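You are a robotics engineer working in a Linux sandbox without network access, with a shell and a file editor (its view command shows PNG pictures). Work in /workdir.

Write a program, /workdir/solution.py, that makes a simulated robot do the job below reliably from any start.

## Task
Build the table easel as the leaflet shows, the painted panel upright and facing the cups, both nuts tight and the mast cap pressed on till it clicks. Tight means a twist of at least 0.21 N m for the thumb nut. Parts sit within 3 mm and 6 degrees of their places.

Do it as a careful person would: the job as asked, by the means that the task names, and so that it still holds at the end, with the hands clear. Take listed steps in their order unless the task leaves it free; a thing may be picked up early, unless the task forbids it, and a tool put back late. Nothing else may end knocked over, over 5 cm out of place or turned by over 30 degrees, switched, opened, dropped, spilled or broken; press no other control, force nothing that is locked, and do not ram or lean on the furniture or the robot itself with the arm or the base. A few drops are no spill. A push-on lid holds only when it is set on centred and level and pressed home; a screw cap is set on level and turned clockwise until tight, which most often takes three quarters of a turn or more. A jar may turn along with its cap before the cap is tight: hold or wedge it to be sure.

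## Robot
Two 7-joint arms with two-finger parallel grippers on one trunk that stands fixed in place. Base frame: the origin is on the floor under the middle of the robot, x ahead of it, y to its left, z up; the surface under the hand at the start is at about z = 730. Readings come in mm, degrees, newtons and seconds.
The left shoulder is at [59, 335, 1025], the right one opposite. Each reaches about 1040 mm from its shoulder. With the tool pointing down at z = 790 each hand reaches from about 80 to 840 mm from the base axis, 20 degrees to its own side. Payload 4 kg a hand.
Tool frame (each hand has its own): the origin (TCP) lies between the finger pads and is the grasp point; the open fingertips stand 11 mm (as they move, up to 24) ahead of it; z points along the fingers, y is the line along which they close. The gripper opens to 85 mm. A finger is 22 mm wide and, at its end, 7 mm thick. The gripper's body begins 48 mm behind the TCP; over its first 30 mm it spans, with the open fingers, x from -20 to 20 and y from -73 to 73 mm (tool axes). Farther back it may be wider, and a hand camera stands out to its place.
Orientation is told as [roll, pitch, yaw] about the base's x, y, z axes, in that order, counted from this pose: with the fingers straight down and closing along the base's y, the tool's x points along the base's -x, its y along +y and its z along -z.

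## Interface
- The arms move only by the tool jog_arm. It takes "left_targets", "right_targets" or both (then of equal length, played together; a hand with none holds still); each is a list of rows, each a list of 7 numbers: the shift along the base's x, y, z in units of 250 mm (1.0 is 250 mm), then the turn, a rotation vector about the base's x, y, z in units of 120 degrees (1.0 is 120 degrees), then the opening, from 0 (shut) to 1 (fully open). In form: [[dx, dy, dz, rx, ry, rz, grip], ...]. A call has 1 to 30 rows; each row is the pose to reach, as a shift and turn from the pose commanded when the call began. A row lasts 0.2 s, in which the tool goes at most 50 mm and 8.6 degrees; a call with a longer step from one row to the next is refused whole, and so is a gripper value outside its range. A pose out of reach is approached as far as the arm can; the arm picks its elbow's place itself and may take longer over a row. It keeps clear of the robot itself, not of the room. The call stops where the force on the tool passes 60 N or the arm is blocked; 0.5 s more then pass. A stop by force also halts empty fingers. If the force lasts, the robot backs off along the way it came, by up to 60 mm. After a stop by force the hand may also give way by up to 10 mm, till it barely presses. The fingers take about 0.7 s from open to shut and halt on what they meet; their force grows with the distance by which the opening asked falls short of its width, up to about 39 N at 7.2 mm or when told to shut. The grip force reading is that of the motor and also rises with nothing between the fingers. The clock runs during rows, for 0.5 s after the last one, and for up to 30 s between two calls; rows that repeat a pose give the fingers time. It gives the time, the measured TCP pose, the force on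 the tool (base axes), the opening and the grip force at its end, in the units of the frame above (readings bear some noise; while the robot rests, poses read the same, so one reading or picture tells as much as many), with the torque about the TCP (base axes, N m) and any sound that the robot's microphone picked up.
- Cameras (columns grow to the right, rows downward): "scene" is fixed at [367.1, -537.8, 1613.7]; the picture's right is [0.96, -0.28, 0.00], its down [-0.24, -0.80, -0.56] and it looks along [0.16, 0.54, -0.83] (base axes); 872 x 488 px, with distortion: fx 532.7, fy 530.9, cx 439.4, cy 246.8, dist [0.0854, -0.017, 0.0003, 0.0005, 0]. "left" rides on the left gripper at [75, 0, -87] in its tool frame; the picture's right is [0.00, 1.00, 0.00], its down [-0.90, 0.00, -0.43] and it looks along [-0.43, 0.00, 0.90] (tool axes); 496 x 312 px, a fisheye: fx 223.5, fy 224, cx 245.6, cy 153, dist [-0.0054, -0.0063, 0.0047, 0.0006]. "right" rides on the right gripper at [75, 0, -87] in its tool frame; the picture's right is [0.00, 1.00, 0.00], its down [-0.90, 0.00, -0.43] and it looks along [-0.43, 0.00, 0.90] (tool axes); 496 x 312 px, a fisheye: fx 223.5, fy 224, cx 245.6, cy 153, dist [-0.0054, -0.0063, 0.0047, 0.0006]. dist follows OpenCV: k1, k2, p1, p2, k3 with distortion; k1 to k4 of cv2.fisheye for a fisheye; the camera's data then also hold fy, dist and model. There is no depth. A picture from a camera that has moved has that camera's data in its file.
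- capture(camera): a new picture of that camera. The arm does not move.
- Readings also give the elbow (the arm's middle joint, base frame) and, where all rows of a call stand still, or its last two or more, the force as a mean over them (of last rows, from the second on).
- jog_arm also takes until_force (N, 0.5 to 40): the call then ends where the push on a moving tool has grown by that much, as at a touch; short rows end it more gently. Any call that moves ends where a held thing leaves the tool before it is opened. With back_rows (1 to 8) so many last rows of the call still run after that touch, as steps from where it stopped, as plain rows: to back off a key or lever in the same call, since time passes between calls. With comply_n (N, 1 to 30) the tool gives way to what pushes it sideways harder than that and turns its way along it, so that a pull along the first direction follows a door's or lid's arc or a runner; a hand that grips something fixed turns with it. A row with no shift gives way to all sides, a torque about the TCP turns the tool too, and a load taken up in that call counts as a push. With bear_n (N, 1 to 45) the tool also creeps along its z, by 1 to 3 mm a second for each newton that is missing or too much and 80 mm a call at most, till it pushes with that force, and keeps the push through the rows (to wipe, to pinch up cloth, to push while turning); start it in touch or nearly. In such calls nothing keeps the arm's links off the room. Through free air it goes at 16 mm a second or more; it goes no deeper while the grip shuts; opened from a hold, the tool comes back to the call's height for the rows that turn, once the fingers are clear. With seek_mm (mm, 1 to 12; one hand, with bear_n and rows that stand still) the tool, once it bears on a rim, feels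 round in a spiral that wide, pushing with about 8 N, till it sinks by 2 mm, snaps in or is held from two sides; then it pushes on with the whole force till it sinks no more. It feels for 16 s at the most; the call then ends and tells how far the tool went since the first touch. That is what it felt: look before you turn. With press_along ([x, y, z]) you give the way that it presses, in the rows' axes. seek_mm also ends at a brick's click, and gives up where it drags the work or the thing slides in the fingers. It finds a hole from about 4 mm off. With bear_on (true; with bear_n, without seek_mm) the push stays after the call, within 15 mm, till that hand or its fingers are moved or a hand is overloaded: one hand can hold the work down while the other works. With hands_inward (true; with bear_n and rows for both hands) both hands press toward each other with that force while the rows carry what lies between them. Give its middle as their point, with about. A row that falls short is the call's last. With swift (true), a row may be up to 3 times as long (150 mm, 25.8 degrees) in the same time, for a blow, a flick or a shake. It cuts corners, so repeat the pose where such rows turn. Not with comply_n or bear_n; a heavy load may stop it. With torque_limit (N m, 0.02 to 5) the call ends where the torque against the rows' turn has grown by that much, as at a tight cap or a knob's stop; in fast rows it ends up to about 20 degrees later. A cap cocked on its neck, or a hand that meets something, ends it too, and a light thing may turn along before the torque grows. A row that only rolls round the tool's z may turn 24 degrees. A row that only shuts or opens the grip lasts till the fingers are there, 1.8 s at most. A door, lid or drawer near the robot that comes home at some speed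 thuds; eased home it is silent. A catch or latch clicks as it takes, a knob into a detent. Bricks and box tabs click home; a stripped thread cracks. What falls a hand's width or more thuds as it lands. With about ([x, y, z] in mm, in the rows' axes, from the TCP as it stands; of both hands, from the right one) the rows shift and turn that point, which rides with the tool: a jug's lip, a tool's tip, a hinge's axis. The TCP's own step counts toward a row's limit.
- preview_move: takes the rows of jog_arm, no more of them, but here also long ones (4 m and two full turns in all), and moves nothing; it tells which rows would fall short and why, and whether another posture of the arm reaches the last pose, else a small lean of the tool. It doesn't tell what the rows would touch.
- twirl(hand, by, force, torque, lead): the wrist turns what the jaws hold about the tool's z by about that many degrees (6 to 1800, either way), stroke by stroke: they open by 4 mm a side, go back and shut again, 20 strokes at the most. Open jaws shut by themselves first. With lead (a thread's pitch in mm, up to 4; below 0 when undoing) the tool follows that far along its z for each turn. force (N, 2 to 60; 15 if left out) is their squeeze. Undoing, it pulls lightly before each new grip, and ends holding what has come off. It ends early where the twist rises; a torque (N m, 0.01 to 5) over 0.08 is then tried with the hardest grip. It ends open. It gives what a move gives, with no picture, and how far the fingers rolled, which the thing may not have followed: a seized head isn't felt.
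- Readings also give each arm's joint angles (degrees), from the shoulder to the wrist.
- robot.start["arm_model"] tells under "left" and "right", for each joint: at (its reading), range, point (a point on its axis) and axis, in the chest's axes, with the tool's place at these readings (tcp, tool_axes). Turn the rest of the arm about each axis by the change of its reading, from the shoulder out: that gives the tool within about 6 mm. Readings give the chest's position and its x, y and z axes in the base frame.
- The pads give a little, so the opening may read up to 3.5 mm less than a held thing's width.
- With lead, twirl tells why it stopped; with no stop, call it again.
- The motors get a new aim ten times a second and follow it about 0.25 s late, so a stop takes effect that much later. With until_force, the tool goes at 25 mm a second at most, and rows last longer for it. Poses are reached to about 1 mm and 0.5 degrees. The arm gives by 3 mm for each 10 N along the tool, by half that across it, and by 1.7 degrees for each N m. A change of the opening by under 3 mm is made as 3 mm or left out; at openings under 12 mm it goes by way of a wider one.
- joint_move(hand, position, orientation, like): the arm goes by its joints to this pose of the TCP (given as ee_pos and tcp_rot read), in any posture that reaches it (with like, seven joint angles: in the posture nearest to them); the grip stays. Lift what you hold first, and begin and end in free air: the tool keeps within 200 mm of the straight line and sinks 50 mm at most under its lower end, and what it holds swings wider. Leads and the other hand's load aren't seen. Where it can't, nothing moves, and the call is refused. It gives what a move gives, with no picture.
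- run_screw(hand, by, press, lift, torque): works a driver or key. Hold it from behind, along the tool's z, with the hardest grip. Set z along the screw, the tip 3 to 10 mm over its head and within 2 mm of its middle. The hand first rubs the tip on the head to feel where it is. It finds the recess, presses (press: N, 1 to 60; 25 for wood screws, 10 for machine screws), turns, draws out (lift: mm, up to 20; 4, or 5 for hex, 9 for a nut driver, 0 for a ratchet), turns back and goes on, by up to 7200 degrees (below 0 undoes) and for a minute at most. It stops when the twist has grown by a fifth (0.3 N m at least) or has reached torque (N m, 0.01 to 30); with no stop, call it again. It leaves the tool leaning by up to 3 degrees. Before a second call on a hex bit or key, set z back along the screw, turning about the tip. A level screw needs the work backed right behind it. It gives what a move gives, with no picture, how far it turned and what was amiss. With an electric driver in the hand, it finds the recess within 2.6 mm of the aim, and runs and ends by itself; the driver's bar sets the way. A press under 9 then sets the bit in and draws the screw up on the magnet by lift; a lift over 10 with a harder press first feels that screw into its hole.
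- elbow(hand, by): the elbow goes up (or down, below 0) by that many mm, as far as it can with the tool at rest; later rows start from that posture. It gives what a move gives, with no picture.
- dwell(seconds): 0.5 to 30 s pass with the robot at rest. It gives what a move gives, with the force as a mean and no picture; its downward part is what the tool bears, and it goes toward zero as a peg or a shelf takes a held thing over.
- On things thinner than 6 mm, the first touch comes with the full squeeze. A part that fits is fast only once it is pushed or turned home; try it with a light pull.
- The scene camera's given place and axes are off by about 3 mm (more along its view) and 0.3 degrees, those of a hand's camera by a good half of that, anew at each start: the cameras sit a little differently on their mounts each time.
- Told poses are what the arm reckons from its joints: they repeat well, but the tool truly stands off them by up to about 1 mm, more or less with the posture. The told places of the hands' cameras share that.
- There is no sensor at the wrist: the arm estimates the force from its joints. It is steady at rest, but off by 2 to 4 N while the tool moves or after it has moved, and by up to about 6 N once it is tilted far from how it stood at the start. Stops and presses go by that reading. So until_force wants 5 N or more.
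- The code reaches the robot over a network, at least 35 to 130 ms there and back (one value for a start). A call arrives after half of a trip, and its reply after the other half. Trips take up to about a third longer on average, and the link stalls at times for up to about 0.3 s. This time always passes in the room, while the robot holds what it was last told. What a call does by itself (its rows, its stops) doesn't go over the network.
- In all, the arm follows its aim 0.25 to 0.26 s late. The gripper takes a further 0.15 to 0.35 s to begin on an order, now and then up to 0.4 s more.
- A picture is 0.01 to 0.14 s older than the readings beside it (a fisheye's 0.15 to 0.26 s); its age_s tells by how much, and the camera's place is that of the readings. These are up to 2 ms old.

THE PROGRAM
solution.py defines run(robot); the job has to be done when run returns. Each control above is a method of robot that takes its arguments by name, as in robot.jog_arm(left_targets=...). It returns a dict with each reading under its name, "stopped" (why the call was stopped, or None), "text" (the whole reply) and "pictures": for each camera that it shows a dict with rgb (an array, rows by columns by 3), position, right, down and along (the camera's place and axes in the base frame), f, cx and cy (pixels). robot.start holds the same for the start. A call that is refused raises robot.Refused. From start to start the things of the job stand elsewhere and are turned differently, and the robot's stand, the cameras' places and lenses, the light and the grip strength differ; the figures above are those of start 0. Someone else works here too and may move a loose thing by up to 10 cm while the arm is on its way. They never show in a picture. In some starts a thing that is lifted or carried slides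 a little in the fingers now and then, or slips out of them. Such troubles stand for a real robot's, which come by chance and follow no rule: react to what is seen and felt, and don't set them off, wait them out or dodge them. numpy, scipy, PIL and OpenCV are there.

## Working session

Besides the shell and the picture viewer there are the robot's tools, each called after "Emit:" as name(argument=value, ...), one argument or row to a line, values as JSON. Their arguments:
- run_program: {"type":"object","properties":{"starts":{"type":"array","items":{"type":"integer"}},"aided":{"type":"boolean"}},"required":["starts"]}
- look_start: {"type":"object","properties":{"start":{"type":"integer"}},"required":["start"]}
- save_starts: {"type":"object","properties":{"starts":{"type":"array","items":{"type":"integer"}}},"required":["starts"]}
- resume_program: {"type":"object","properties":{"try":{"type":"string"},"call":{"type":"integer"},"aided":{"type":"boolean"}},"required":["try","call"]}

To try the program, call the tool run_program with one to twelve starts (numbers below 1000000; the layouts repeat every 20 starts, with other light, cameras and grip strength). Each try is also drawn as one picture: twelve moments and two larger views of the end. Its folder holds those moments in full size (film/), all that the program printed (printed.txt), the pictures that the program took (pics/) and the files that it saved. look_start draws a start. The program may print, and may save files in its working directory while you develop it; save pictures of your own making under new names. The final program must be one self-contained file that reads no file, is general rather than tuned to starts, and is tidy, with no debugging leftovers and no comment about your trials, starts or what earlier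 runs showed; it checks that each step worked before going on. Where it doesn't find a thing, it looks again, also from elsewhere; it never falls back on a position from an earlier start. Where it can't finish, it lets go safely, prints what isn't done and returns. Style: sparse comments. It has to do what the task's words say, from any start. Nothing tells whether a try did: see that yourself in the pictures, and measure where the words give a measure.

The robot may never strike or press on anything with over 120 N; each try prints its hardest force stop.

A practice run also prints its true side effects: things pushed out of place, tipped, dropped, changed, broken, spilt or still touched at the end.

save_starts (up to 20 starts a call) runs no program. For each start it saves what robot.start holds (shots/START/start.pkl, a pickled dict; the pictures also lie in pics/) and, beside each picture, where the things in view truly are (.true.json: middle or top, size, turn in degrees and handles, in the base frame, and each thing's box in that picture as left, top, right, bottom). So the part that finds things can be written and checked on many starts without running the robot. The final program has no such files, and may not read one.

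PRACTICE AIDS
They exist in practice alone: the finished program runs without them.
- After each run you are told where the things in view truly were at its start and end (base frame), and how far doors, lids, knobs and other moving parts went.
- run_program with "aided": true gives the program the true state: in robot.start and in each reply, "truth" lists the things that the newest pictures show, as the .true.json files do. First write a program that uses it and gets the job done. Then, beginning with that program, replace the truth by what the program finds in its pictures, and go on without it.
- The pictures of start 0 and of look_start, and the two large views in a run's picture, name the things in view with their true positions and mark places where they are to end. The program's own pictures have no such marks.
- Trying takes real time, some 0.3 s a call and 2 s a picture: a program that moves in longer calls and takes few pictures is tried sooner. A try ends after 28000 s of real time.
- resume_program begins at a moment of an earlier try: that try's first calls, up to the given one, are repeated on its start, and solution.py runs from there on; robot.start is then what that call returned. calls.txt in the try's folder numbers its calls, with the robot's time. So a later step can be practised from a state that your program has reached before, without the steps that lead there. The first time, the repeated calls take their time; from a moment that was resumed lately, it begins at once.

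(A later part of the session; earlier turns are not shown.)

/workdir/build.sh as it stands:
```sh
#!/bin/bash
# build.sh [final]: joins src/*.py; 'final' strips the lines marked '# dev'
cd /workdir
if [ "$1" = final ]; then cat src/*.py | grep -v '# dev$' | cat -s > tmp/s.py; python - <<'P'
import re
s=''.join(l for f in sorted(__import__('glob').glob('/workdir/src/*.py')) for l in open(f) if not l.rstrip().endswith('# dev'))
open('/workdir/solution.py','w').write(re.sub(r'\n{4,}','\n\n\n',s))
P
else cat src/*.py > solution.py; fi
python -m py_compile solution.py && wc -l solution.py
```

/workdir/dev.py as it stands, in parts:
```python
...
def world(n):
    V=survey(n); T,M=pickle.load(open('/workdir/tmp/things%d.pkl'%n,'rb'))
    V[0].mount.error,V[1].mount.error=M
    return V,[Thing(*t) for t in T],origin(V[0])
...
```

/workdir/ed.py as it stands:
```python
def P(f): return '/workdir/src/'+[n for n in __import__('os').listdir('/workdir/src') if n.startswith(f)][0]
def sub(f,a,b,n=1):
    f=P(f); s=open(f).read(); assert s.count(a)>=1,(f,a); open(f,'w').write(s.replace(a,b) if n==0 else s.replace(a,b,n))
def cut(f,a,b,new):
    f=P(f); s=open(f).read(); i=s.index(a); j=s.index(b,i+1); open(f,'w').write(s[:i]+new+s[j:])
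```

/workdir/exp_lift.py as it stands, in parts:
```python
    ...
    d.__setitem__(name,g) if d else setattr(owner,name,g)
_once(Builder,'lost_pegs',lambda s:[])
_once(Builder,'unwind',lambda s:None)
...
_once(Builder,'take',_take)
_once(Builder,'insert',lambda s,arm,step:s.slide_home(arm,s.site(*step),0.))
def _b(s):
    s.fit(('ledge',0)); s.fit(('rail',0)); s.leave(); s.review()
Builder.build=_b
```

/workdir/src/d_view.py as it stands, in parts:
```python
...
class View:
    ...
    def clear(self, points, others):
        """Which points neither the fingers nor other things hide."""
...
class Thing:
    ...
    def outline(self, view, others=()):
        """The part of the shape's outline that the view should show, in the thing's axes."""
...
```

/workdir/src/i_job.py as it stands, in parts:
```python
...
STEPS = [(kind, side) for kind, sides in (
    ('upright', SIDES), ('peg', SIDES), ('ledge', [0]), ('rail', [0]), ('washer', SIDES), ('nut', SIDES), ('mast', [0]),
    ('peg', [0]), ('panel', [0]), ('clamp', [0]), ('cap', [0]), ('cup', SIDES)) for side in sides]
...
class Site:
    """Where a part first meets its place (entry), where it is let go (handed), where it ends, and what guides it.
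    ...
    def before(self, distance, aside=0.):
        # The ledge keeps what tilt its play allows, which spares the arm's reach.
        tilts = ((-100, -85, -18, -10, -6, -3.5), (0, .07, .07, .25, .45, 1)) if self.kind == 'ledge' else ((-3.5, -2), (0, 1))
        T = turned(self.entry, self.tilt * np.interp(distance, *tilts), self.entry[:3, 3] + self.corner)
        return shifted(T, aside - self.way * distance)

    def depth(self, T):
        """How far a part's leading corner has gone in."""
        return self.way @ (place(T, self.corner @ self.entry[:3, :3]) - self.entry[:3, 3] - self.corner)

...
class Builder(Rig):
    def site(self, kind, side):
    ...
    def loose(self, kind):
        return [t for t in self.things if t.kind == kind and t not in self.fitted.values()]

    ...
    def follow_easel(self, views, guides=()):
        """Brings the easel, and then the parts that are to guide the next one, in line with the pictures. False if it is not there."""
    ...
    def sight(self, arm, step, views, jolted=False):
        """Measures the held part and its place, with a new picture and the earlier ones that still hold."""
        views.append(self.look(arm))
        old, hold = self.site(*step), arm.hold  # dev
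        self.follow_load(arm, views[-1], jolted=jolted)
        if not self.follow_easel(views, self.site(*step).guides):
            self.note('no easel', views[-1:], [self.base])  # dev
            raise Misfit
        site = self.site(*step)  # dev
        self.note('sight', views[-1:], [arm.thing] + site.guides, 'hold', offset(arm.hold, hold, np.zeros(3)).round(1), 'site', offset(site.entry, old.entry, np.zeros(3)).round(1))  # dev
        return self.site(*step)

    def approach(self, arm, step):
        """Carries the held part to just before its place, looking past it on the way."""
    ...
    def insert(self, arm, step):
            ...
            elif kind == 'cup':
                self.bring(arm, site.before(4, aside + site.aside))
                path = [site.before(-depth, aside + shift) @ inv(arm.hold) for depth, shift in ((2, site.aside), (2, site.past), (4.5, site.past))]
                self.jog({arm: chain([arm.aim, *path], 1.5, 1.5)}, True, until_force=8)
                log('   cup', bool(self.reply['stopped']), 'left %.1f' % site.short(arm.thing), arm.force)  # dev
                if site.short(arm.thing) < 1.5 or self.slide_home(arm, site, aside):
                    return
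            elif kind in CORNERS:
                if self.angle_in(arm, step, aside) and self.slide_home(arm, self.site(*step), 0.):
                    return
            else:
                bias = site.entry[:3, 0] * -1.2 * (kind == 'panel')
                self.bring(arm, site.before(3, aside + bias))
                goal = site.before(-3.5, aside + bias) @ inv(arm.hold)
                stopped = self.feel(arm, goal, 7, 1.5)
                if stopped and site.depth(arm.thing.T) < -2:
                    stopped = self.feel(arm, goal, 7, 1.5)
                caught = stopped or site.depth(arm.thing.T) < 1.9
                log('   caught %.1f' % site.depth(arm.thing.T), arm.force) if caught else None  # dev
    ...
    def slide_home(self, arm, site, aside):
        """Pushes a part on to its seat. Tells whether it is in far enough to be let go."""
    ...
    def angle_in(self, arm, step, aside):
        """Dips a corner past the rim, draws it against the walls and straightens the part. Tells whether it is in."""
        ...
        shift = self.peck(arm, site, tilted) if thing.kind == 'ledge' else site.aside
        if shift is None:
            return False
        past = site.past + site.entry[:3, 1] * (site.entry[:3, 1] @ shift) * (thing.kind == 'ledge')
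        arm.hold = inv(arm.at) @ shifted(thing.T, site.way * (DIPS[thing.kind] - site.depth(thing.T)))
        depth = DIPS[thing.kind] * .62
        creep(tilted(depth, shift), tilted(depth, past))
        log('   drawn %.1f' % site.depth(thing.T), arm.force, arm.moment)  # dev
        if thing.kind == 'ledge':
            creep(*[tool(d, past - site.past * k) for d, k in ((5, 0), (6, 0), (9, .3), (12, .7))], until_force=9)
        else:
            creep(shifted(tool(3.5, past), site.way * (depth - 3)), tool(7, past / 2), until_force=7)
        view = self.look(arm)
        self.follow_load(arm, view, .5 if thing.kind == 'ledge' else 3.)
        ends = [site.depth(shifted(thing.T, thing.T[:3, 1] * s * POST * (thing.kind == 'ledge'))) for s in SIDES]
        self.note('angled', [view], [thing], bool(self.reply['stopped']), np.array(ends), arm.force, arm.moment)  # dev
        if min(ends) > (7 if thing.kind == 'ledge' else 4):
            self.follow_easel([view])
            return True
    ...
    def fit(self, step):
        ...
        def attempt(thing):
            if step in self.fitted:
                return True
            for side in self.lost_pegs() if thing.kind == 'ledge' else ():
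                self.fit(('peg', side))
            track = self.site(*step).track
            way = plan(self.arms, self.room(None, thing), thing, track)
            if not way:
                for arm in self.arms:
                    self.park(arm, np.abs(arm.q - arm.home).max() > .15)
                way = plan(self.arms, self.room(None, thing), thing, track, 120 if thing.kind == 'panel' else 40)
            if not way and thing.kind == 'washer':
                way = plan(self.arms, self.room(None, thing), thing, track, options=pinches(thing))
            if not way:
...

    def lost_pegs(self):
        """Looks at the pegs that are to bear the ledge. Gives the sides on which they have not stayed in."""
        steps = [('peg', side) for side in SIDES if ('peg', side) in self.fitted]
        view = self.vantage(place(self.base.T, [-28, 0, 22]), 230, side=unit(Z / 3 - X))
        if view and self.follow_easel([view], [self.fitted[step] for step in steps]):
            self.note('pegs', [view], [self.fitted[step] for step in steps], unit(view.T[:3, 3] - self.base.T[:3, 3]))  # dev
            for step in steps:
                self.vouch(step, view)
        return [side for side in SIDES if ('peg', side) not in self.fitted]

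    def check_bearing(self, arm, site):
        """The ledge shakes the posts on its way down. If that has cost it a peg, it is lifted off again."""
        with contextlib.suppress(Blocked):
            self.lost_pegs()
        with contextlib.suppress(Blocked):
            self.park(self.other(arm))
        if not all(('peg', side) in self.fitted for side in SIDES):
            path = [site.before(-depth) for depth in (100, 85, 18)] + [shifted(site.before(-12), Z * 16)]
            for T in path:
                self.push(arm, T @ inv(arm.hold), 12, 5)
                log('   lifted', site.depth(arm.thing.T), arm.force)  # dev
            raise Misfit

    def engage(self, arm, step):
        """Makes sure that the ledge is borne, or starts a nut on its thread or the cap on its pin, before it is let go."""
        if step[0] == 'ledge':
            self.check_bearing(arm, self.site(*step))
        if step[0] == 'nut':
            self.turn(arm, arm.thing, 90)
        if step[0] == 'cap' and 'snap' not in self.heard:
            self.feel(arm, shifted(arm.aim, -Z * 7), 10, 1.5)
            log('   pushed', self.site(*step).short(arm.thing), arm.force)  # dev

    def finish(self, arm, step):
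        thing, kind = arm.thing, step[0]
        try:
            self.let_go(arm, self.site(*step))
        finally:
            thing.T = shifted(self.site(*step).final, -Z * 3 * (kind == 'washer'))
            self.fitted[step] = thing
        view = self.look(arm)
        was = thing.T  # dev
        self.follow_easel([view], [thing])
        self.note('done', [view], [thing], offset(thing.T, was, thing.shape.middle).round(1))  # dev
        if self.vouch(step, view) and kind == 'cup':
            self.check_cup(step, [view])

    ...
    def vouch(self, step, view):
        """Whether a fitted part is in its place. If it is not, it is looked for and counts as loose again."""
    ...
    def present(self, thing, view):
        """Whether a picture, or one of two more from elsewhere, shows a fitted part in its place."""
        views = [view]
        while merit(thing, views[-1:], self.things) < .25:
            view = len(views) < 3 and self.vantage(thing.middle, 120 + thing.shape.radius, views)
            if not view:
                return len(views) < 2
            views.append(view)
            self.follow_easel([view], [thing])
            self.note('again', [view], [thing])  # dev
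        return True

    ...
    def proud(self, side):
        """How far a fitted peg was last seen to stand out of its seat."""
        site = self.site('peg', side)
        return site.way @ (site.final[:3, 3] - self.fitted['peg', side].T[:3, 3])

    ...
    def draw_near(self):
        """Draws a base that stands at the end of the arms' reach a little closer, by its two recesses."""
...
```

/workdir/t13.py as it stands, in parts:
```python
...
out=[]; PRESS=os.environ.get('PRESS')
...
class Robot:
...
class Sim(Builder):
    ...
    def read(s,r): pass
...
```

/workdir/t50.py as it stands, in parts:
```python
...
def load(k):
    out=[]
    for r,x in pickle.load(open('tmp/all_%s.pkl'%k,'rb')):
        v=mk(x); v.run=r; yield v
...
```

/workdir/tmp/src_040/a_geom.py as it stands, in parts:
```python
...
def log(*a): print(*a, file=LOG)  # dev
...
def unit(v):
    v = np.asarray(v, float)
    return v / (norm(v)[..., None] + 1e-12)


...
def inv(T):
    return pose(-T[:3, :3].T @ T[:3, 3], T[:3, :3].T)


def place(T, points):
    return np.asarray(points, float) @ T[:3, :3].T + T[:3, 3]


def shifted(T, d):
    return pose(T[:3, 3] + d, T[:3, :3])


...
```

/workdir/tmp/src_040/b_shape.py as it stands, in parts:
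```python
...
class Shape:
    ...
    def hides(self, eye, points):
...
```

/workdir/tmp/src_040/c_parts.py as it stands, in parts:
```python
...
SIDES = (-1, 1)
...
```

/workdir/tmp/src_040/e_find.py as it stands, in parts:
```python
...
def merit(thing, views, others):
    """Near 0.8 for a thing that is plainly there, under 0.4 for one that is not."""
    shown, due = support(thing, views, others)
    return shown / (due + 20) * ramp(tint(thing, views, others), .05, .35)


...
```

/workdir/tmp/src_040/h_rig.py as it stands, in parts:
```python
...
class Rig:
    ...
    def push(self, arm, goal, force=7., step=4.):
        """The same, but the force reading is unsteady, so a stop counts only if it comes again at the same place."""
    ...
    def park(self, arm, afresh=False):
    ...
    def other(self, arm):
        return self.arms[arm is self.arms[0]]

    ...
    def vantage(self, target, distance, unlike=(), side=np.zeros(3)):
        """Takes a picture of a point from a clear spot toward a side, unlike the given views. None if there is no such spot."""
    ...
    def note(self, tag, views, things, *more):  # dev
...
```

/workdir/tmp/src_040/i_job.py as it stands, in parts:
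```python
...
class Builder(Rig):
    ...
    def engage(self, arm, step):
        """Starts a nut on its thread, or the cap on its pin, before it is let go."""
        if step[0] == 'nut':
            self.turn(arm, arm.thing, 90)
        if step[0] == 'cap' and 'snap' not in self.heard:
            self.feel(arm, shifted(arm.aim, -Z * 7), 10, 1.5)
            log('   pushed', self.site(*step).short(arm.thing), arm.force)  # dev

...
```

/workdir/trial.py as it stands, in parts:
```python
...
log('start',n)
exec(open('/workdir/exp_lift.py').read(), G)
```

```bash
cd /workdir; cat t13.py; cat all13.sh
```

```text
# offline test of the whole motion logic with perfect knowledge: t13.py layouts (one = verbose)
import dev
from dev import *
VERB=len(sys.argv)<3
out=[]; PRESS=os.environ.get('PRESS')
def say(*a):
    s=' '.join(map(str,a))
    if VERB:
        if not s.startswith(('   try','   grip','   turn','   landed','   home','   drawn','   back','   p')): print(s)
    elif s.startswith('   no reseat'): out.append('NORESEAT')
    elif s.startswith('   reseat'): out.append('S'+s.split()[1][0]+s[s.index('['):s.index(']')+1].replace(' ',''))
    elif s.startswith('restage'): out.append('R:'+s.split()[1])
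    elif s.startswith('   wrench') and ' 0 300' not in s: out.append('w%s/%s'%tuple(s.split()[2:4]))
dev.log=say; dev.openness=lambda *a: 2.
class Robot:
    class Refused(Exception): pass
    def preview_move(s,**k): return {'text':''}
    def elbow(s,hand,by): out.append('ELBOW'); a=[a for a in s.b.arms if a.name==hand][0]; print(a.aim.round(2),np.degrees(a.q).round(),a.stretch(a.aim))
    def joint_move(s,hand,position,orientation,like):
        a=[a for a in s.b.arms if a.name==hand][0]; s.b.reply['t']+=np.degrees(np.abs(a.q-a.home).max())/20+1; a.q=a.home; a.at=a.rest; s.b.resets+=1
class Sim(Builder):
    resets=0; spun=0
    def read(s,r): pass
    def jog(s,paths,touching=False,**o):
        for a,p in paths.items():
            Q=a.follow(a.q,p); s.reply['t']+=.2*len(p)+.8
            if 'torque_limit' in o:
                s.spun+=len(p)*gap(a.aim,p[0])[1]
            if len(Q)<len(p): say('SHORT',len(Q),len(p),np.degrees(a.q).round(),p[-1][:3,3],a.stretch(p[-1])); out.append('SHORT'); return 'out of reach'
            if o.get("until_force")==5: pass
            elif a.thing or not touching:
                room=Room([t for t in s.things if t is not a.thing and t is not s.target])
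                if not room.admits(hand_balls(round(a.opening if a.thing else a.grip)),p,-1): say('HIT',p[-1][:3,3],a.name,[(t.kind,t.middle,a.aim[:3,3],len(p)) for t in s.things if t is not a.thing and t is not s.target and not Room([t]).admits(hand_balls(round(a.opening if a.thing else a.grip)),p,-1)]); out.append('HIT:%s'%s.target.kind)
            a.q,a.aim,a.at=Q[-1],p[-1],p[-1]
            if a.thing: a.thing.T=a.at@a.hold
            if 'torque_limit' in o and s.spun>2100: return 'torque'
        return ''
    def jaws(s,a,w): a.grip=w; a.opening=max(w,s.width); s.reply['t']+=1.3
    def look(s,a): s.pics+=1
    def note(s,*a): pass
    def follow_load(s,*a,**k): pass
    def follow_easel(s,*a): return True
    def inspect(s,t,n):
        for _ in range(n): s.vantage(t.middle,130+t.shape.radius)
    def confirm(s,thing,view): pass
    def take(s,thing,way): s.width=way.grip.width; s.target=thing; s.spun=0; Builder.take(s,thing,way)
    def yielded(s,*a): return 0.
    def recover(s,t): raise Failed('astray')
    def shown(s,*a): return True
    def present(s,*a): return True
    def snug(s,*a): return True
    def review(s): return [None]
    def watch(s,arm):
        s.seen=None; s.face(arm.thing); s.park(s.other(arm))
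    def look(s,a): s.pics+=1; s.eye=place(a.at,EYE); return None
    def face(s,p):
        n=s.pics; Builder.face(s,p); out.append('F%.2f'%(unit(s.eye-p.middle)@-p.T[:3,0]) if s.pics>n else 'NOFACE')
    def peck(s,arm,site,tilted): s.move(arm,tilted(5.4,site.aside)); return site.aside
    def finish(s,arm,step):
        s.heard='' if PRESS else 'snap'; Builder.finish(s,arm,step)
for n in map(int,sys.argv[1:]):
    V,T,O=world(n); r=Robot(); r.start=pickle.load(open('shots/%d/start.pkl'%n,'rb')); b=r.b=Sim(r); b.things=T; b.mat=T[0]; b.base=T[1]; b.pics=0; b.target=T[0]; out.clear(); t0=time.time()
    for t in truths(V,'cup'):
        if sum(q.kind=='cup' for q in T)<2 and all(norm(q.middle-t['centre'])>15 for q in T): T.append(at('cup',t['centre']))
    for t in list(T): T+=fixtures(t,b.mat)
    if hasattr(b,'prepare'): b.prepare(); b.width=0; b.target=b.base; b.draw_near(); out.append('x%.0f'%b.base.T[0,3])
    for step in STEPS:
        try: b.fit(step)
        except Failed as e:
            say('FAIL',step,e); out.append('FAIL:%s%d(%s)'%(*step,str(e)[:24]))
            th=next((a.thing for a in b.arms if a.thing),None) or b.fitted.get(step) or b.loose(step[0])[0]; th.T=b.site(*step).final; b.fitted[step]=th
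            for a in b.arms: a.thing=None; a.q,a.aim,a.at=a.home,a.rest,a.rest
        if step[0]=='cap':
            for sd in SIDES: b.width=0; b.target=b.fitted['peg',sd]; b.spare(b.reseat,sd)
    p=b.fitted['panel',0]; b.target=p; b.width=4; b.face(p); out.append('N%d'%b.nudge(p,2.))
    print(n,O[:2],'t%d p%d u%d cpu%d'%(b.reply['t'],b.pics,b.resets,time.time()-t0),*out,flush=True)
#!/bin/bash
python t13.py 0 2 4 6 8 10 12 14 16 18 > tmp/p0.txt 2>&1 &
python t13.py 1 3 5 7 9 11 13 15 17 19 > tmp/p1.txt 2>&1; wait; sort -n tmp/p0.txt tmp/p1.txt
```

```bash
cd /workdir && python - <<'E'
from ed import *
sub('i',"place(self.base.T, [-28, 0, 22]), 230, side=unit(Z / 3 - X))","place(self.base.T, [-50, 0, 25]), 210, side=unit(Z / 4 - X) * 2)")
s=open('t13.py').read()
s=s[:s.index("for n in map(int,sys.argv[1:]):")]+'''
VERB=False
def lp(s):
    n=s.pics; r=Builder.lost_pegs(s)
    if s.pics==n: out.append('NONE')
    else:
        vis=[]
        for sd in SIDES:
            p=s.fitted['peg',sd]; pts=place(p.T,p.shape.outline(place(inv(p.T),s.eye))[0]); ok=np.ones(len(pts),bool)
            for t in s.things:
                if t is not p and t.kind!='mat': ok&=~t.shape.hides(place(inv(t.T),s.eye),place(inv(t.T),pts+unit(s.eye-pts)*1.5))
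            vis.append(int(ok.sum()))
        out.append('%s%s'%((s.eye-s.base.T[:3,3]).round().astype(int),vis))
    return r
Sim.lost_pegs=lp
for n in map(int,sys.argv[1:]):
    V,T,O=world(n); r=Robot(); r.start=pickle.load(open('shots/%d/start.pkl'%n,'rb')); b=r.b=Sim(r); b.things=T; b.mat=T[0]; b.base=T[1]; b.pics=0; b.target=T[0]; out.clear(); b.width=0
    b.draw_near()
    for step in STEPS[:4]: th=b.loose(step[0])[0]; th.T=b.site(*step).final; b.fitted[step]=th
    b.fit(('ledge',0)); print(n,O[:2],*out,flush=True)
'''
open('t73.py','w').write(s)
E
(python t73.py 0 2 4 6 8 10 14 16 18 > tmp/p0.txt 2>&1 &  python t73.py 1 3 5 7 9 11 13 15 19 > tmp/p1.txt 2>&1; wait); sort -n tmp/p0.txt tmp/p1.txt | cut -c1-150 | tail -22
```

```text
0 [50.  0.] [-243    0  107][44, 44] NONE
1 [0. 0.] [-243    0  107][44, 44] NONE
2 [  0. 100.] [-243    0  107][44, 44] NONE
3 [-50. 100.] [-243    0  107][44, 44] NONE
4 [-100. -100.] [-243    0  107][44, 44] NONE
5 [-50.   0.] [-243    0  107][44, 44] NONE
6 [-50.   0.] [-243    0  107][44, 44] NONE
7 [50. 50.] [-243    0  107][44, 44] NONE
8 [-50. -50.] [-243    0  107][44, 44] NONE
9 [ 50. 100.] [-243    0  107][44, 44] NONE
10 [-100.  100.] [-243    0  107][44, 44] NONE
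11 [-50. -50.] [-243    0  107][44, 44] NONE
13 [50. 50.] [-243    0  107][44, 44] NONE
14 [100. -50.] HIT:mat [-243    0  107][44, 44] NONE
15 [0. 0.] [-243    0  107][44, 44] NONE
16 [100.  50.] HIT:mat [-243    0  107][44, 44] NONE
18 [ 0. 50.] [-243    0  107][44, 44] NONE
19 [-50. 100.] [-243    0  107][44, 44] NONE
```

```bash
cd /workdir && grep -n "def bulk" -A12 src/f_arm.py; grep -n "^def hand_balls" -B1 -A16 src/f_arm.py; grep -n "^class Room" -A32 src/f_arm.py
```

```text
153:    def bulk(self):
154-        points = self.forward(self.q)[1]
155-        wrist = place(self.at, -Z * WRIST)
156-        links = [(self.shoulder, points[3], 80), (points[3], wrist, 80), (wrist, place(self.at, Z * 40), 125)]
157-        return Solids.of([rod(r, 0, norm(b - a), a, unit(b - a)) for a, b, r in links])
158-
159-    def takes(self, q, poses, room):
160-        """The last posture, if the arm can follow the poses with its forearm clear."""
161-        postures = self.follow(q, poses)
162-        if len(postures) == len(poses) and self.slack(postures[-1]) > 4:
163-            balls = np.vstack([beads(self.forward(p)[1][3], place(T, -Z * WRIST), 60) for p, T in zip(postures[::-2], poses[::-2])])
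164-            if not room.touches(balls[:, :3], balls[:, 3]):
165-                return postures[-1]
22-@functools.lru_cache(None)
23:def hand_balls(width):
24-    """The gripper, its camera and the wrist as balls, each as large as it has to be kept clear."""
25-    w, t = width / 2, tip(width)
26-    pad = packed(10.5, (w, w + 7), (t - 37.5, t - .7))
27-    links = np.vstack([packed(7, (w + 6, w + 13), (t - 45, t - 7)), packed(14, (w + 5, w + 30), (t - 57, t - 42)),
28-                       *[beads((x, w + 26, t - 48), (x, 62, -78), 8) for x in (-5, 5)],
29-                       *[beads((x, w + 7, t - 47), (x, 13, -80), 6) for x in (-13.5, 13.5)]]) + [0, 0, 0, .7]
30-    finger = np.vstack([pad, links])
31-    body = np.vstack([packed(20, 42, (-100, -50)), packed((-56, -28), 20, (-122, -84)), packed((66, 100), 16, (-118, -84)),
32-                      packed((38, 78), 48, (-176, -136)), beads((0, 0, -125), (0, 0, -290), 47), [(0, 0, -WRIST, 62)]])
33-    return np.vstack([finger, finger * [1, -1, 1, 1], body + [0, 0, 0, 3]])
34-
35-
36-def load_balls(thing, hold):
37-    points = np.vstack([spread(thing.shape.hull, 120), spread(thing.shape.faces[:, 0], 120)])
38-    return np.c_[place(hold, points), np.zeros(len(points))]
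39-
41:class Room:
42-    """What must not be touched."""
43-
44-    def __init__(self, things, extra=()):
45-        self.groups = [t.shape.bulk.moved(t.T) for t in things] + list(extra)
46-        self.bounds = []
47-        for g in self.groups:
48-            size = np.einsum('mij,mj->mi', np.abs(g.T[:, :3, :3]), g.half)
49-            self.bounds.append([(g.T[:, :3, 3] - size).min(0), (g.T[:, :3, 3] + size).max(0)])
50-        self.bounds = np.reshape(self.bounds, (-1, 2, 3))
51-
52-    def touches(self, points, radii):
53-        low, high = points - radii[:, None], points + radii[:, None]
54-        if low[:, 2].min() < TABLE:
55-            return True
56-        for i in np.flatnonzero((self.bounds[:, 0] < high.max(0)).all(1) & (self.bounds[:, 1] > low.min(0)).all(1)):
57-            near = ((high > self.bounds[i, 0]) & (low < self.bounds[i, 1])).all(1)
58-            if near.any() and (self.groups[i].distance(points[near]) < radii[near, None]).any():
59-                return True
60-        return False
61-
62-    def admits(self, balls, poses, margins=0.):
63-        poses, margins = np.array(poses), np.broadcast_to(margins, len(poses))
64-        for k in range(0, len(poses), 6):
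65-            T = poses[k:k + 6]
66-            points = balls[:, :3] @ T[:, :3, :3].transpose(0, 2, 1) + T[:, None, :3, 3]
67-            if self.touches(points.reshape(-1, 3), (balls[:, 3] + margins[k:k + 6, None]).ravel()):
68-                return False
69-        return True
70-
71-
72-def backed(T, distance=STANDOFF):
73-    return shifted(T, -T[:3, 2] * distance)
```

```bash
cd /workdir && python - <<'E'
from ed import *
sub('i',"place(self.base.T, [-50, 0, 25]), 210, side","place(self.base.T, [-50, 0, 25]), 260, side")
E
(python t73.py 0 2 4 6 8 10 14 16 18 > tmp/p0.txt 2>&1 &  python t73.py 1 3 5 7 9 11 13 15 19 > tmp/p1.txt 2>&1; wait); sort -n tmp/p0.txt tmp/p1.txt | cut -c1-150 | tail -22
```

```text
0 [50.  0.] [-289    0  127][43, 43] [-289    0  127][20, 20]
1 [0. 0.] [-289    0  127][43, 43] [-289    0  127][20, 20]
2 [  0. 100.] [-289    0  127][43, 43] [-209  -88  211][10, 8]
3 [-50. 100.] [-289    0  127][43, 43] [-243   47  193][11, 11]
4 [-100. -100.] [-289    0  127][43, 43] [-243  -47  193][11, 11]
5 [-50.   0.] [-289    0  127][43, 43] [-289    0  127][20, 20]
6 [-50.   0.] [-289    0  127][43, 43] [-289    0  127][20, 20]
7 [50. 50.] [-289    0  127][43, 43] [-289    0  127][20, 20]
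8 [-50. -50.] [-289    0  127][43, 43] [-289    0  127][20, 20]
9 [ 50. 100.] [-289    0  127][43, 43] [-209  -88  211][10, 8]
10 [-100.  100.] [-289    0  127][43, 43] [-121  165  213][0, 0]
11 [-50. -50.] [-289    0  127][43, 43] [-243   47  193][11, 11]
13 [50. 50.] [-289    0  127][43, 43] [-289    0  127][20, 20]
14 [100. -50.] HIT:mat [-289    0  127][43, 43] [-289    0  127][20, 20]
15 [0. 0.] [-289    0  127][43, 43] [-289    0  127][20, 20]
16 [100.  50.] HIT:mat [-289    0  127][43, 43] [-243   47  193][11, 11]
18 [ 0. 50.] [-285   27  133][44, 44] [-289    0  127][20, 20]
19 [-50. 100.] [-289    0  127][43, 43] [-94 173 214][0, 0]
```

```bash
cd /workdir && python - <<'E'
from ed import *
sub('i','''        """Makes sure that the ledge is borne, or starts a nut on its thread or the cap on its pin, before it is let go."""
        if step[0] == 'ledge':
            self.check_bearing(arm, self.site(*step))
''','''        """Starts a nut on its thread, or the cap on its pin, before it is let go."""
''')
cut('i','    def check_bearing(self, arm, site):','    def engage(self, arm, step):') if False else None
s=open('src/i_job.py').read()
a=s.index('    def check_bearing('); b=s.index('    def engage(')
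s=s[:a]+'''    def lower_ledge(self, arm, site):
        """The ledge shakes the posts on its way down. If that has cost it a peg, it is lifted off again."""
        self.slide_home(arm, Site('ledge', site.entry, site.final, site.guides, rest=45), 0.)
        with contextlib.suppress(Blocked):
            self.lost_pegs()
        with contextlib.suppress(Blocked):
            self.park(self.other(arm))
        if not all(('peg', side) in self.fitted for side in SIDES):
            for T in (site.before(-18), shifted(site.before(-12), Z * 16)):
                self.push(arm, T @ inv(arm.hold), 12, 5)
                log('   lifted', site.depth(arm.thing.T), arm.force)  # dev
            raise Misfit

'''+s[b:]
open('src/i_job.py','w').write(s)
sub('i',"""                if self.angle_in(arm, step, aside) and self.slide_home(arm, self.site(*step), 0.):
                    return
""","""                if self.angle_in(arm, step, aside):
                    if kind == 'ledge':
                        self.lower_ledge(arm, self.site(*step))
                    if self.slide_home(arm, self.site(*step), 0.):
                        return
""")
E
(python t73.py 0 2 4 6 8 10 14 16 18 > tmp/p0.txt 2>&1 &  python t73.py 1 3 5 7 9 11 13 15 19 > tmp/p1.txt 2>&1; wait); sort -n tmp/p0.txt tmp/p1.txt | sed 's/\[-289 *0 *127\]\[43, 43\]/std/g' | cut -c1-150 | tail -22
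```

```text
0 [50.  0.] std std
1 [0. 0.] std std
2 [  0. 100.] std [-209  -88  211][44, 45]
3 [-50. 100.] std [-243   47  193][45, 44]
4 [-100. -100.] std [-243  -47  193][44, 45]
5 [-50.   0.] std std
6 [-50.   0.] std std
7 [50. 50.] std std
8 [-50. -50.] std std
9 [ 50. 100.] std [-243   47  193][45, 44]
10 [-100.  100.] std [-121  165  213][43, 45]
11 [-50. -50.] std [-243   47  193][45, 44]
13 [50. 50.] std std
14 [100. -50.] HIT:mat std std
15 [0. 0.] std std
16 [100.  50.] HIT:mat std std
18 [ 0. 50.] [-285   27  133][44, 44] std
19 [-50. 100.] std [-94 173 214][33, 38]
```

```bash
cd /workdir && python - <<'E'
from ed import *
sub('i',"260, side=unit(Z / 4 - X) * 2)","250, side=unit(Z - X))")
sub('i',"""                    if kind == 'ledge':
                        self.lower_ledge(arm, self.site(*step))
                    if self.slide_home(arm, self.site(*step), 0.):
""","""                    site = self.site(*step)
                    if kind == 'ledge':
                        self.lower_ledge(arm, site)
                    if self.slide_home(arm, site, 0.):
""")
s=open('exp_lift.py').read()
s=s.replace("lambda s,arm,step:s.slide_home(arm,s.site(*step),0.))","lambda s,arm,step:s.lower_ledge(arm,s.site(*step)))").replace("s.fit(('rail',0)); ","")
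open('exp_lift.py','w').write(s)
E
./build.sh; (python t73.py 0 2 4 8 10 14 16 > tmp/p0.txt 2>&1 &  python t73.py 3 7 9 18 19 > tmp/p1.txt 2>&1; wait); sort -n tmp/p0.txt tmp/p1.txt | cut -c1-150 | tail -22
```

```text
2847 solution.py
0 [50.  0.] [-182    0  237][45, 45] [-185 -105  208][45, 48]
2 [  0. 100.] [-182    0  237][45, 45] [-185 -105  208][45, 48]
3 [-50. 100.] [-182    0  237][45, 45] [-185 -105  208][45, 48]
4 [-100. -100.] [-182    0  237][45, 45] NONE
7 [50. 50.] [-182    0  237][45, 45] [-224   26  202][45, 45]
8 [-50. -50.] [-182    0  237][45, 45] [-224  -26  202][45, 45]
9 [ 50. 100.] [-182    0  237][45, 45] [-185 -105  208][45, 48]
10 [-100.  100.] [-182    0  237][45, 45] [-93 166 207][35, 38]
14 [100. -50.] HIT:mat [-182    0  237][45, 45] [-224   26  202][45, 45]
16 [100.  50.] HIT:mat [-182    0  237][45, 45] [-224   26  202][45, 45]
18 [ 0. 50.] [-182    0  237][45, 45] [-185 -105  208][45, 48]
19 [-50. 100.] [-182    0  237][45, 45] NONE
```

Emit:
resume_program(
  try="040_start126",
  call=156,
  aided=true,
)

```text
start 126: the program ran to its end; ended at 295 s after 16 calls; force stops 0; side effects: none; picture: runs/051_start126/film.png
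truly, at the start (base frame, mm): easel upright middle [502.0, 240.0, 752.0], turned -90.0 degrees; thick washer middle [365.0, -135.0, 752.0], turned -90.0 degrees; white water cup middle [459.0, -304.0, 759.0], turned -84.0 degrees; easel upright middle [502.0, 296.0, 752.0], turned -90.0 degrees; thick washer middle [365.0, -185.0, 752.0], turned -90.0 degrees; white water cup middle [551.0, -315.0, 759.0], turned -45.0 degrees; dark peg middle [453.0, -125.0, 750.0], turned -90.0 degrees; dark peg middle [453.0, -177.0, 750.0], turned -90.0 degrees; dark peg middle [437.0, -229.0, 750.0], turned -90.0 degrees; grooved ledge middle [375.0, 55.0, 757.0], turned -90.0 degrees; easel cross rail middle [490.0, 360.0, 753.0], turned 0.0 degrees; short mast middle [412.0, 427.0, 749.0], turned -90.0 degrees; painted panel middle [598.0, -245.0, 817.0], turned -90.0 degrees; panel clamp middle [373.0, 497.0, 743.0], turned -25.0 degrees; thumb nut middle [390.0, -273.0, 749.0], turned -95.0 degrees; thumb nut middle [352.0, -227.0, 749.0], turned -13.0 degrees
truly, at the end (base frame, mm): easel upright middle [561.0, -40.0, 850.0], turned -90.0 degrees; thick washer middle [365.0, -135.0, 752.0], turned -90.0 degrees; white water cup middle [459.0, -304.0, 759.0], turned -84.0 degrees; easel upright middle [560.0, 140.0, 850.0], turned -90.0 degrees; thick washer middle [365.0, -185.0, 752.0], turned -90.0 degrees; white water cup middle [551.0, -315.0, 759.0], turned -45.0 degrees; dark peg middle [523.0, -34.0, 775.0], turned -66.0 degrees; dark peg middle [437.0, -230.0, 750.0], turned -92.0 degrees; grooved ledge middle [554.0, 52.0, 807.0], turned -90.0 degrees; easel cross rail middle [490.0, 360.0, 753.0], turned 0.0 degrees; short mast middle [412.0, 427.0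, 749.0], turned -90.0 degrees; painted panel middle [597.0, -245.0, 817.0], turned -90.0 degrees; panel clamp middle [373.0, 497.0, 743.0], turned -25.0 degrees; thumb nut middle [390.0, -273.0, 749.0], turned -95.0 degrees; thumb nut middle [352.0, -227.0, 749.0], turned -13.0 degrees
```

```bash
cd /workdir; grep -v 'travel\|slip?\|miss\|grip' runs/051_start126/log.txt | sed 's/  */ /g' | cut -c1-150 | head -50
```

```text
start None
== ('ledge', 0) t=257.4 cpu=1 mem=88
plan ('ledge', 0) left w50 [-7. 0. 10.] c8.8 (z[ 0. -0. 1.] x[ 1. 0. -0.] s730) (z[0. 0. 1.] x[1. 0. 0.] s783) [64 64]
 home False left -0.7 off [ 0.1 -0.2 45. ] [-1. 0.7 0.6] [-0.18 -0.27 0.11]
269 pegs #[41] peg m0.00 e[37.2 -1.3 25.1] t90/82 peg m0.48 e[ 1.5 -0.7 -0.1] t90/93 [-0.78 0.14 0.61]
279 done #[42] ledge m0.28 e[-0.6 2.5 11.5] t0/8 [-0.7 -0.3 0.1 0.1 0. 0.4]
 shown base 509 1272
base 0.73 [525.76 55.24 754.9 ]
 shown base 507 1246
292 review #[43, 44] base m0.78 upright m0.15 e[ 2.3 3.8 -0. ] t0/3 upright m0.16 e[ 2.3 4.2 -0.1] t0/3 peg m0.00 e[39. -2.1 25.1] t90/82 peg m0.00 e[
END 294.8 []
```

```bash
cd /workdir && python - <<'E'
from ed import *
sub('i',"""            for side in self.lost_pegs() if thing.kind == 'ledge' else ():
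                self.fit(('peg', side))
""","""            if thing.kind == 'ledge':
                self.check_pegs()
""")
s=open('src/i_job.py').read()
a=s.index('    def lost_pegs('); b=s.index('    def engage(')
s=s[:a]+'''    def see_pegs(self):
        """Measures the pegs that are to bear the ledge, and gives the picture."""
        pegs, busy = [self.fitted['peg', side] for side in SIDES], sum(arm.side for arm in self.arms if arm.thing)
        for distance, rise in ((250, 1), (280, .3), (330, 1)) if busy else ((200, 1), (250, 1)):
            view = self.vantage(place(self.base.T, [-50, 0, 25]), distance, side=unit(Z * rise - X - Y * busy / 2))
            if view and self.follow_easel([view], pegs):
                self.note('pegs', [view], pegs, unit(view.T[:3, 3] - self.base.T[:3, 3]), [self.proud(s) for s in SIDES])  # dev
                return view

    def check_pegs(self):
        """Makes sure that the pegs which are to bear the ledge have stayed in."""
        view = self.see_pegs()
        for side in SIDES if view else ():
            if not self.vouch(('peg', side), view) or self.proud(side) > 5:
                self.fit(('peg', side))
                self.redone.discard(('ledge', 0))

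    def lower_ledge(self, arm, site):
        """The ledge shakes the posts on its way down. If that has cost it a peg, it is lifted off again."""
        self.slide_home(arm, Site('ledge', site.entry, site.final, site.guides, rest=45), 0.)
        view = None
        with contextlib.suppress(Blocked):
            view = self.see_pegs()
        with contextlib.suppress(Blocked):
            self.park(self.other(arm))
        if view and min(merit(self.fitted['peg', side], [view], self.things) for side in SIDES) < .12:
            self.redone.add(('ledge', 0))
            for T in (site.before(-18), shifted(site.before(-12), Z * 16)):
                self.push(arm, T @ inv(arm.hold), 12, 5)
                log('   lifted', site.depth(arm.thing.T), arm.force)  # dev
            raise Misfit

'''+s[b:]
open('src/i_job.py','w').write(s)
sub('i',"""                    if kind == 'ledge':
                        self.lower_ledge""","""                    if kind == 'ledge' and step not in self.redone:
                        self.lower_ledge""")
s=open('t73.py').read().replace('lost_pegs','see_pegs').replace("Sim.see_pegs=lp","Sim.see_pegs=lp\n_l=Sim.look\nclass Vw: T=np.eye(4)\nSim.look=lambda s,a:(_l(s,a),Vw)[1]\ndev.merit=lambda *a:1")
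open('t73.py','w').write(s)
s=open('exp_lift.py').read().replace("'lost_pegs'","'check_pegs'")
open('exp_lift.py','w').write(s)
E
./build.sh; (python t73.py 0 2 4 8 10 14 16 > tmp/p0.txt 2>&1 &  python t73.py 3 7 9 18 19 > tmp/p1.txt 2>&1; wait); sort -n tmp/p0.txt tmp/p1.txt | cut -c1-150 | tail -22
```

```text
2856 solution.py
0 [50.  0.] [-156    0  195][45, 45] [-185 -105  208][45, 48]
2 [  0. 100.] [-156    0  195][45, 45] [-185 -105  208][45, 48]
3 [-50. 100.] [-156    0  195][45, 45] [-185 -105  208][45, 48]
4 [-100. -100.] [-156    0  195][45, 45] [-291  -50  158][44, 44]
7 [50. 50.] [-156    0  195][45, 45] [-185 -105  208][45, 48]
8 [-50. -50.] [-156    0  195][45, 45] [-224   26  202][45, 45]
9 [ 50. 100.] [-156    0  195][45, 45] [-185 -105  208][45, 48]
10 [-100.  100.] [-156    0  195][45, 45] [-93 166 207][35, 38]
14 [100. -50.] HIT:mat [-156    0  195][45, 45] [-220    0  208][45, 45]
16 [100.  50.] HIT:mat [-156    0  195][45, 45] [-185 -105  208][45, 48]
18 [ 0. 50.] [-156    0  195][45, 45] [-185 -105  208][45, 48]
19 [-50. 100.] [-156    0  195][45, 45] [-141  241  135][56, 48]
```

Emit:
resume_program(
  try="040_start126",
  call=156,
  aided=true,
)

```text
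start 126: the program ran to its end; ended at 700 s after 232 calls; force stops 0; side effects: none; picture: runs/052_start126/film.png
truly, at the start (base frame, mm): easel upright middle [502.0, 240.0, 752.0], turned -90.0 degrees; thick washer middle [365.0, -135.0, 752.0], turned -90.0 degrees; white water cup middle [459.0, -304.0, 759.0], turned -84.0 degrees; easel upright middle [502.0, 296.0, 752.0], turned -90.0 degrees; thick washer middle [365.0, -185.0, 752.0], turned -90.0 degrees; white water cup middle [551.0, -315.0, 759.0], turned -45.0 degrees; dark peg middle [453.0, -125.0, 750.0], turned -90.0 degrees; dark peg middle [453.0, -177.0, 750.0], turned -90.0 degrees; dark peg middle [437.0, -229.0, 750.0], turned -90.0 degrees; grooved ledge middle [375.0, 55.0, 757.0], turned -90.0 degrees; easel cross rail middle [490.0, 360.0, 753.0], turned 0.0 degrees; short mast middle [412.0, 427.0, 749.0], turned -90.0 degrees; painted panel middle [598.0, -245.0, 817.0], turned -90.0 degrees; panel clamp middle [373.0, 497.0, 743.0], turned -25.0 degrees; thumb nut middle [390.0, -273.0, 749.0], turned -95.0 degrees; thumb nut middle [352.0, -227.0, 749.0], turned -13.0 degrees
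truly, at the end (base frame, mm): easel upright middle [589.0, -29.0, 850.0], turned -83.0 degrees; thick washer middle [365.0, -135.0, 752.0], turned -90.0 degrees; white water cup middle [459.0, -304.0, 759.0], turned -84.0 degrees; easel upright middle [566.0, 149.0, 850.0], turned -83.0 degrees; thick washer middle [365.0, -185.0, 752.0], turned -90.0 degrees; white water cup middle [551.0, -315.0, 759.0], turned -45.0 degrees; dark peg middle [437.0, -230.0, 750.0], turned -93.0 degrees; grooved ledge middle [571.0, 59.0, 818.0], turned -83.0 degrees; easel cross rail middle [490.0, 360.0, 753.0], turned 0.0 degrees; short mast middle [412.0, 427.0, 749.0], turned -90.0 degrees; painted panel middle [597.0, -245.0, 817.0], turned -90.0 degrees; panel clamp middle [373.0, 497.0, 743.0], turned -25.0 degrees; thumb nut middle [390.0, -273.0, 749.0], turned -95.0 degrees; thumb nut middle [352.0, -227.0, 749.0], turned -13.0 degrees
```

```bash
cd /workdir; grep -v 'travel\|slip?\|miss\|grip' runs/052_start126/log.txt | sed 's/  */ /g' | cut -c1-150 | head -50
```

```text
start None
== ('ledge', 0) t=257.4 cpu=1 mem=89
plan ('ledge', 0) left w50 [-7. 0. 10.] c8.8 (z[ 0. -0. 1.] x[ 1. 0. -0.] s730) (z[0. 0. 1.] x[1. 0. 0.] s783) [64 64]
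 home False left -1.0 off [ 0.2 0.3 45. ] [-1.2 0.8 -0.4] [-0.19 -0.47 -0.04]
272 pegs #[41] peg m0.00 e[37.7 -0.7 25.2] t90/82 peg m0.43 e[2.6 1. 0.4] t90/93 [-0.78 -0.15 0.61] [0.430496228392468, 0.5991235911523406]
 lifted 17.580598375361543 [ 0.2 0.2 -3.5]
 lifted -4.248388397356548 [-1.2 0.4 -1.9]
misfit
292 stage #[42] ledge m0.62 e[ 0.1 0.6 -0.5] t1/0
299 inspect #[43] ledge m0.75 e[-0.8 0.3 -0.1] t0/0
304 review #[44, 45] base m0.79 upright m0.67 e[-2. 0.6 -0.3] t0/0 upright m0.69 e[-1.4 0.2 -0.2] t0/0 peg m0.01 e[35.4 -1.1 24.9] t90/82 peg m0.43 e[
 unwound left [ 4. 19. 41. 77. -12. 88. 156.] [-43. 20. -27. 75. 9. 87. 136.] 3.8s (0.6999999999999237, 0.14142134726121763)
319 pegs #[46] peg m0.00 e[36.6 -1.3 25.1] t90/82 peg m0.30 e[ 1.6 -0.4 0.2] t90/93 [-0.61 -0.08 0.79] [0.9020835904614977, 1.0910852368950081]
327 again #[47] peg m0.00 e[36.5 -0.3 25.2] t90/82
 moved peg -11 12 62 1 [-8.7 0.3 -0.1 0. 0.4 1.2]
334 again #[48] peg m0.42 e[29. -1.4 24.8] t90/82
== ('peg', -1) t=334.4 cpu=8 mem=118
 reseat right [ 0.83 -0. -0.56] True [-14.78 0.46 1.33] [-1. 0.4 4.2]
354 reseated #[49, 50] peg m0.00 e[25.7 -2.6 25. ] t90/82
plan ('ledge', 0) left w50 [-7. 0. 10.] c7.7 (z[-0. 0.1 -1. ] x[-0. 1. 0.1] s456) (z[-0. 0.1 -1. ] x[-0. 1. 0.1] s604) [64 64]
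 unwound right [-66. 42. -90. 74. 42. 101. 106.] [-44. 20. -29. 75. 9. 88. 136.] 3.5s (0.7348469228348885, 0.14142134726637196)
370 take #[51] ledge m0.76 e[-0.4 -0.2 -0.1] t0/0 [ 0.4 -0.5 0. -0.2 0.1 -0.1]
379 sight #[53] ledge m0.57 e[ 0.5 0.5 -0.2] t15/15 upright m0.00 e[-2.4 0.4 -0. ] t0/0 upright m0.70 e[-0.8 0.3 0.1] t0/0 hold [ 0.6 0.1 0.4 0.1 0.5 
 moved base 106 107 1007 16 [ 1.7 -0.3 -0. -0. -0. 0.9]
381 sight #[54] ledge m0.54 e[ 0.5 1. -0.6] t15/15 upright m0.00 e[ 0.7 0.7 -0. ] t0/0 upright m0.60 e[-0.5 0.4 0. ] t0/0 hold [-0. -0. -0. -0. 0.3 0.
 landed True 0.4 0.4 [-0.7 1.7 0.1] [-0.12 -0.17 -0.08]
 peck 0.0 -0.0 sunk 5.5 [-0.1 1.2 3.3] [ 0.01 -0.22 -0.02]
 drawn 3.5 [-1.2 1.6 -2.7] [-0.29 -0.26 -0.12]
398 angled #[55] ledge m0.62 e[ 0.5 0.3 -0. ] t3/3 False [12.64 13.74] [-0.9 1.1 -0.6] [-0.26 -0.26 0.03]
 home False left -1.3 off [-0.3 -0.4 45. ] [-1.4 0.8 -0.6] [-0.17 -0.28 -0.08]
410 pegs #[56] peg m0.00 e[31.4 -0.6 25.1] t90/82 peg m0.47 e[3.5 1.4 0.5] t90/93 [-0.78 -0.15 0.61] [0.8734509599786932, 0.561299998344763]
 lifted 18.03947630091034 [ 0.4 0.6 -2.2]
 lifted -4.089660126058136 [-0.4 0.5 -2.9]
misfit
431 stage #[57] ledge m0.62 e[ 0. 0.1 -0.6] t0/0
438 inspect #[58] ledge m0.79 e[-0.4 0.1 -0.1] t0/0
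 moved base 857 869 1892 15 [-2.6 -0.7 -0. -0. 0. -0.2]
 moved peg -18 1 91 0 [-10.9 -0.4 0.2 -0. 1.2 1.5]
443 review #[59, 60] base m0.76 upright m0.67 e[-1.3 0.8 -0.1] t0/0 upright m0.70 e[-0.9 0. 0. ] t0/0 peg m0.00 e[18.4 -1.9 25.2] t91/82 peg m0.40 e[ 
 unwound left [ 3. 19. 41. 77. -13. 88. 156.] [-44. 20. -29. 75. 9. 88. 136.] 3.9s (0.591607978309952, 0.22360677504447465)
458 pegs #[61] peg m0.00 e[28.7 -2.9 25. ] t90/82 peg m0.29 e[ 1.2 -1. 0.3] t90/93 [-0.61 -0.09 0.79] [2.7208052309930455, 1.070803853582159]
 moved peg -12 11 57 0 [-9. 0. -0.1 -0. 0.5 0.7]
463 again #[62] peg m0.40 e[22.1 -2.3 24.9] t90/82
== ('peg', -1) t=462.8 cpu=14 mem=150
 STOP stopped in row 1 (right hand): the held thing left the tool; the commanded pose is now the measured one []
 reseat right [ 0.83 0.02 -0.56] True [-2.88 0.69 0.79] [0.1 0. 1.7]
488 reseated #[63, 64] peg m0.00 e[10.5 -4.3 25.1] t90/84
plan ('ledge', 0) left w50 [-7. 0. 10.] c7.7 (z[ 0. 0.1 -1. ] x[0. 1. 0.1] s457) (z[-0. 0.1 -1. ] x[-0. 1. 0.1] s607) [64 64]
 unwound right [-66. 41. -89. 74. 42. 101. 107.] [-44. 20. -29. 75. 9. 88. 136.] 3.5s (0.28284271247464315, 0.14142134726121763)
505 take #[65] ledge m0.78 e[-0. -0. -0.1] t0/0 [ 0.3 -0.1 0. -0.1 0.2 0. ]
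```

```bash
cd /workdir && python - <<'E'
from ed import *
sub('i','''"""Whether a picture, or one of two more from elsewhere, shows a fitted part in its place."""
        views = [view]
        while merit(thing, views[-1:], self.things) < .25:''','''"""Whether a picture, with up to two more from elsewhere, shows a fitted part in its place."""
        views = [view]
        while merit(thing, views, self.things) < .25:''')
sub('i',"""            self.follow_easel([view], [thing])
            self.note('again', [view], [thing])  # dev""","""            self.follow_easel(views, [thing])
            self.note('again', [view], [thing], merit(thing, views, self.things))  # dev""")
E
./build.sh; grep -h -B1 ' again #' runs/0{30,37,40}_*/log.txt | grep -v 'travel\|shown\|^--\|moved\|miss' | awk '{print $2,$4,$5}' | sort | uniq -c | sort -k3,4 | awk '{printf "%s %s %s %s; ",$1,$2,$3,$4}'
```

```text
2856 solution.py
1 again cup m0.83; 1 again ledge m0.18; 1 again ledge m0.27; 
```

Emit:
resume_program(
  try="040_start126",
  call=156,
  aided=true,
)

```text
start 126: the program ran to its end; ended at 477 s after 114 calls; force stops 0; side effects: none; picture: runs/053_start126/film.png
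truly, at the start (base frame, mm): easel upright middle [502.0, 240.0, 752.0], turned -90.0 degrees; thick washer middle [365.0, -135.0, 752.0], turned -90.0 degrees; white water cup middle [459.0, -304.0, 759.0], turned -84.0 degrees; easel upright middle [502.0, 296.0, 752.0], turned -90.0 degrees; thick washer middle [365.0, -185.0, 752.0], turned -90.0 degrees; white water cup middle [551.0, -315.0, 759.0], turned -45.0 degrees; dark peg middle [453.0, -125.0, 750.0], turned -90.0 degrees; dark peg middle [453.0, -177.0, 750.0], turned -90.0 degrees; dark peg middle [437.0, -229.0, 750.0], turned -90.0 degrees; grooved ledge middle [375.0, 55.0, 757.0], turned -90.0 degrees; easel cross rail middle [490.0, 360.0, 753.0], turned 0.0 degrees; short mast middle [412.0, 427.0, 749.0], turned -90.0 degrees; painted panel middle [598.0, -245.0, 817.0], turned -90.0 degrees; panel clamp middle [373.0, 497.0, 743.0], turned -25.0 degrees; thumb nut middle [390.0, -273.0, 749.0], turned -95.0 degrees; thumb nut middle [352.0, -227.0, 749.0], turned -13.0 degrees
truly, at the end (base frame, mm): easel upright middle [563.0, -35.0, 850.0], turned -90.0 degrees; thick washer middle [365.0, -135.0, 752.0], turned -90.0 degrees; white water cup middle [459.0, -304.0, 759.0], turned -84.0 degrees; easel upright middle [561.0, 145.0, 850.0], turned -90.0 degrees; thick washer middle [365.0, -185.0, 752.0], turned -90.0 degrees; white water cup middle [551.0, -315.0, 759.0], turned -45.0 degrees; dark peg middle [437.0, -230.0, 750.0], turned -93.0 degrees; grooved ledge middle [555.0, 54.0, 818.0], turned -90.0 degrees; easel cross rail middle [490.0, 360.0, 753.0], turned 0.0 degrees; short mast middle [412.0, 427.0, 749.0], turned -90.0 degrees; painted panel middle [597.0,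 -245.0, 817.0], turned -90.0 degrees; panel clamp middle [373.0, 497.0, 743.0], turned -25.0 degrees; thumb nut middle [390.0, -273.0, 749.0], turned -95.0 degrees; thumb nut middle [352.0, -227.0, 749.0], turned -13.0 degrees
```

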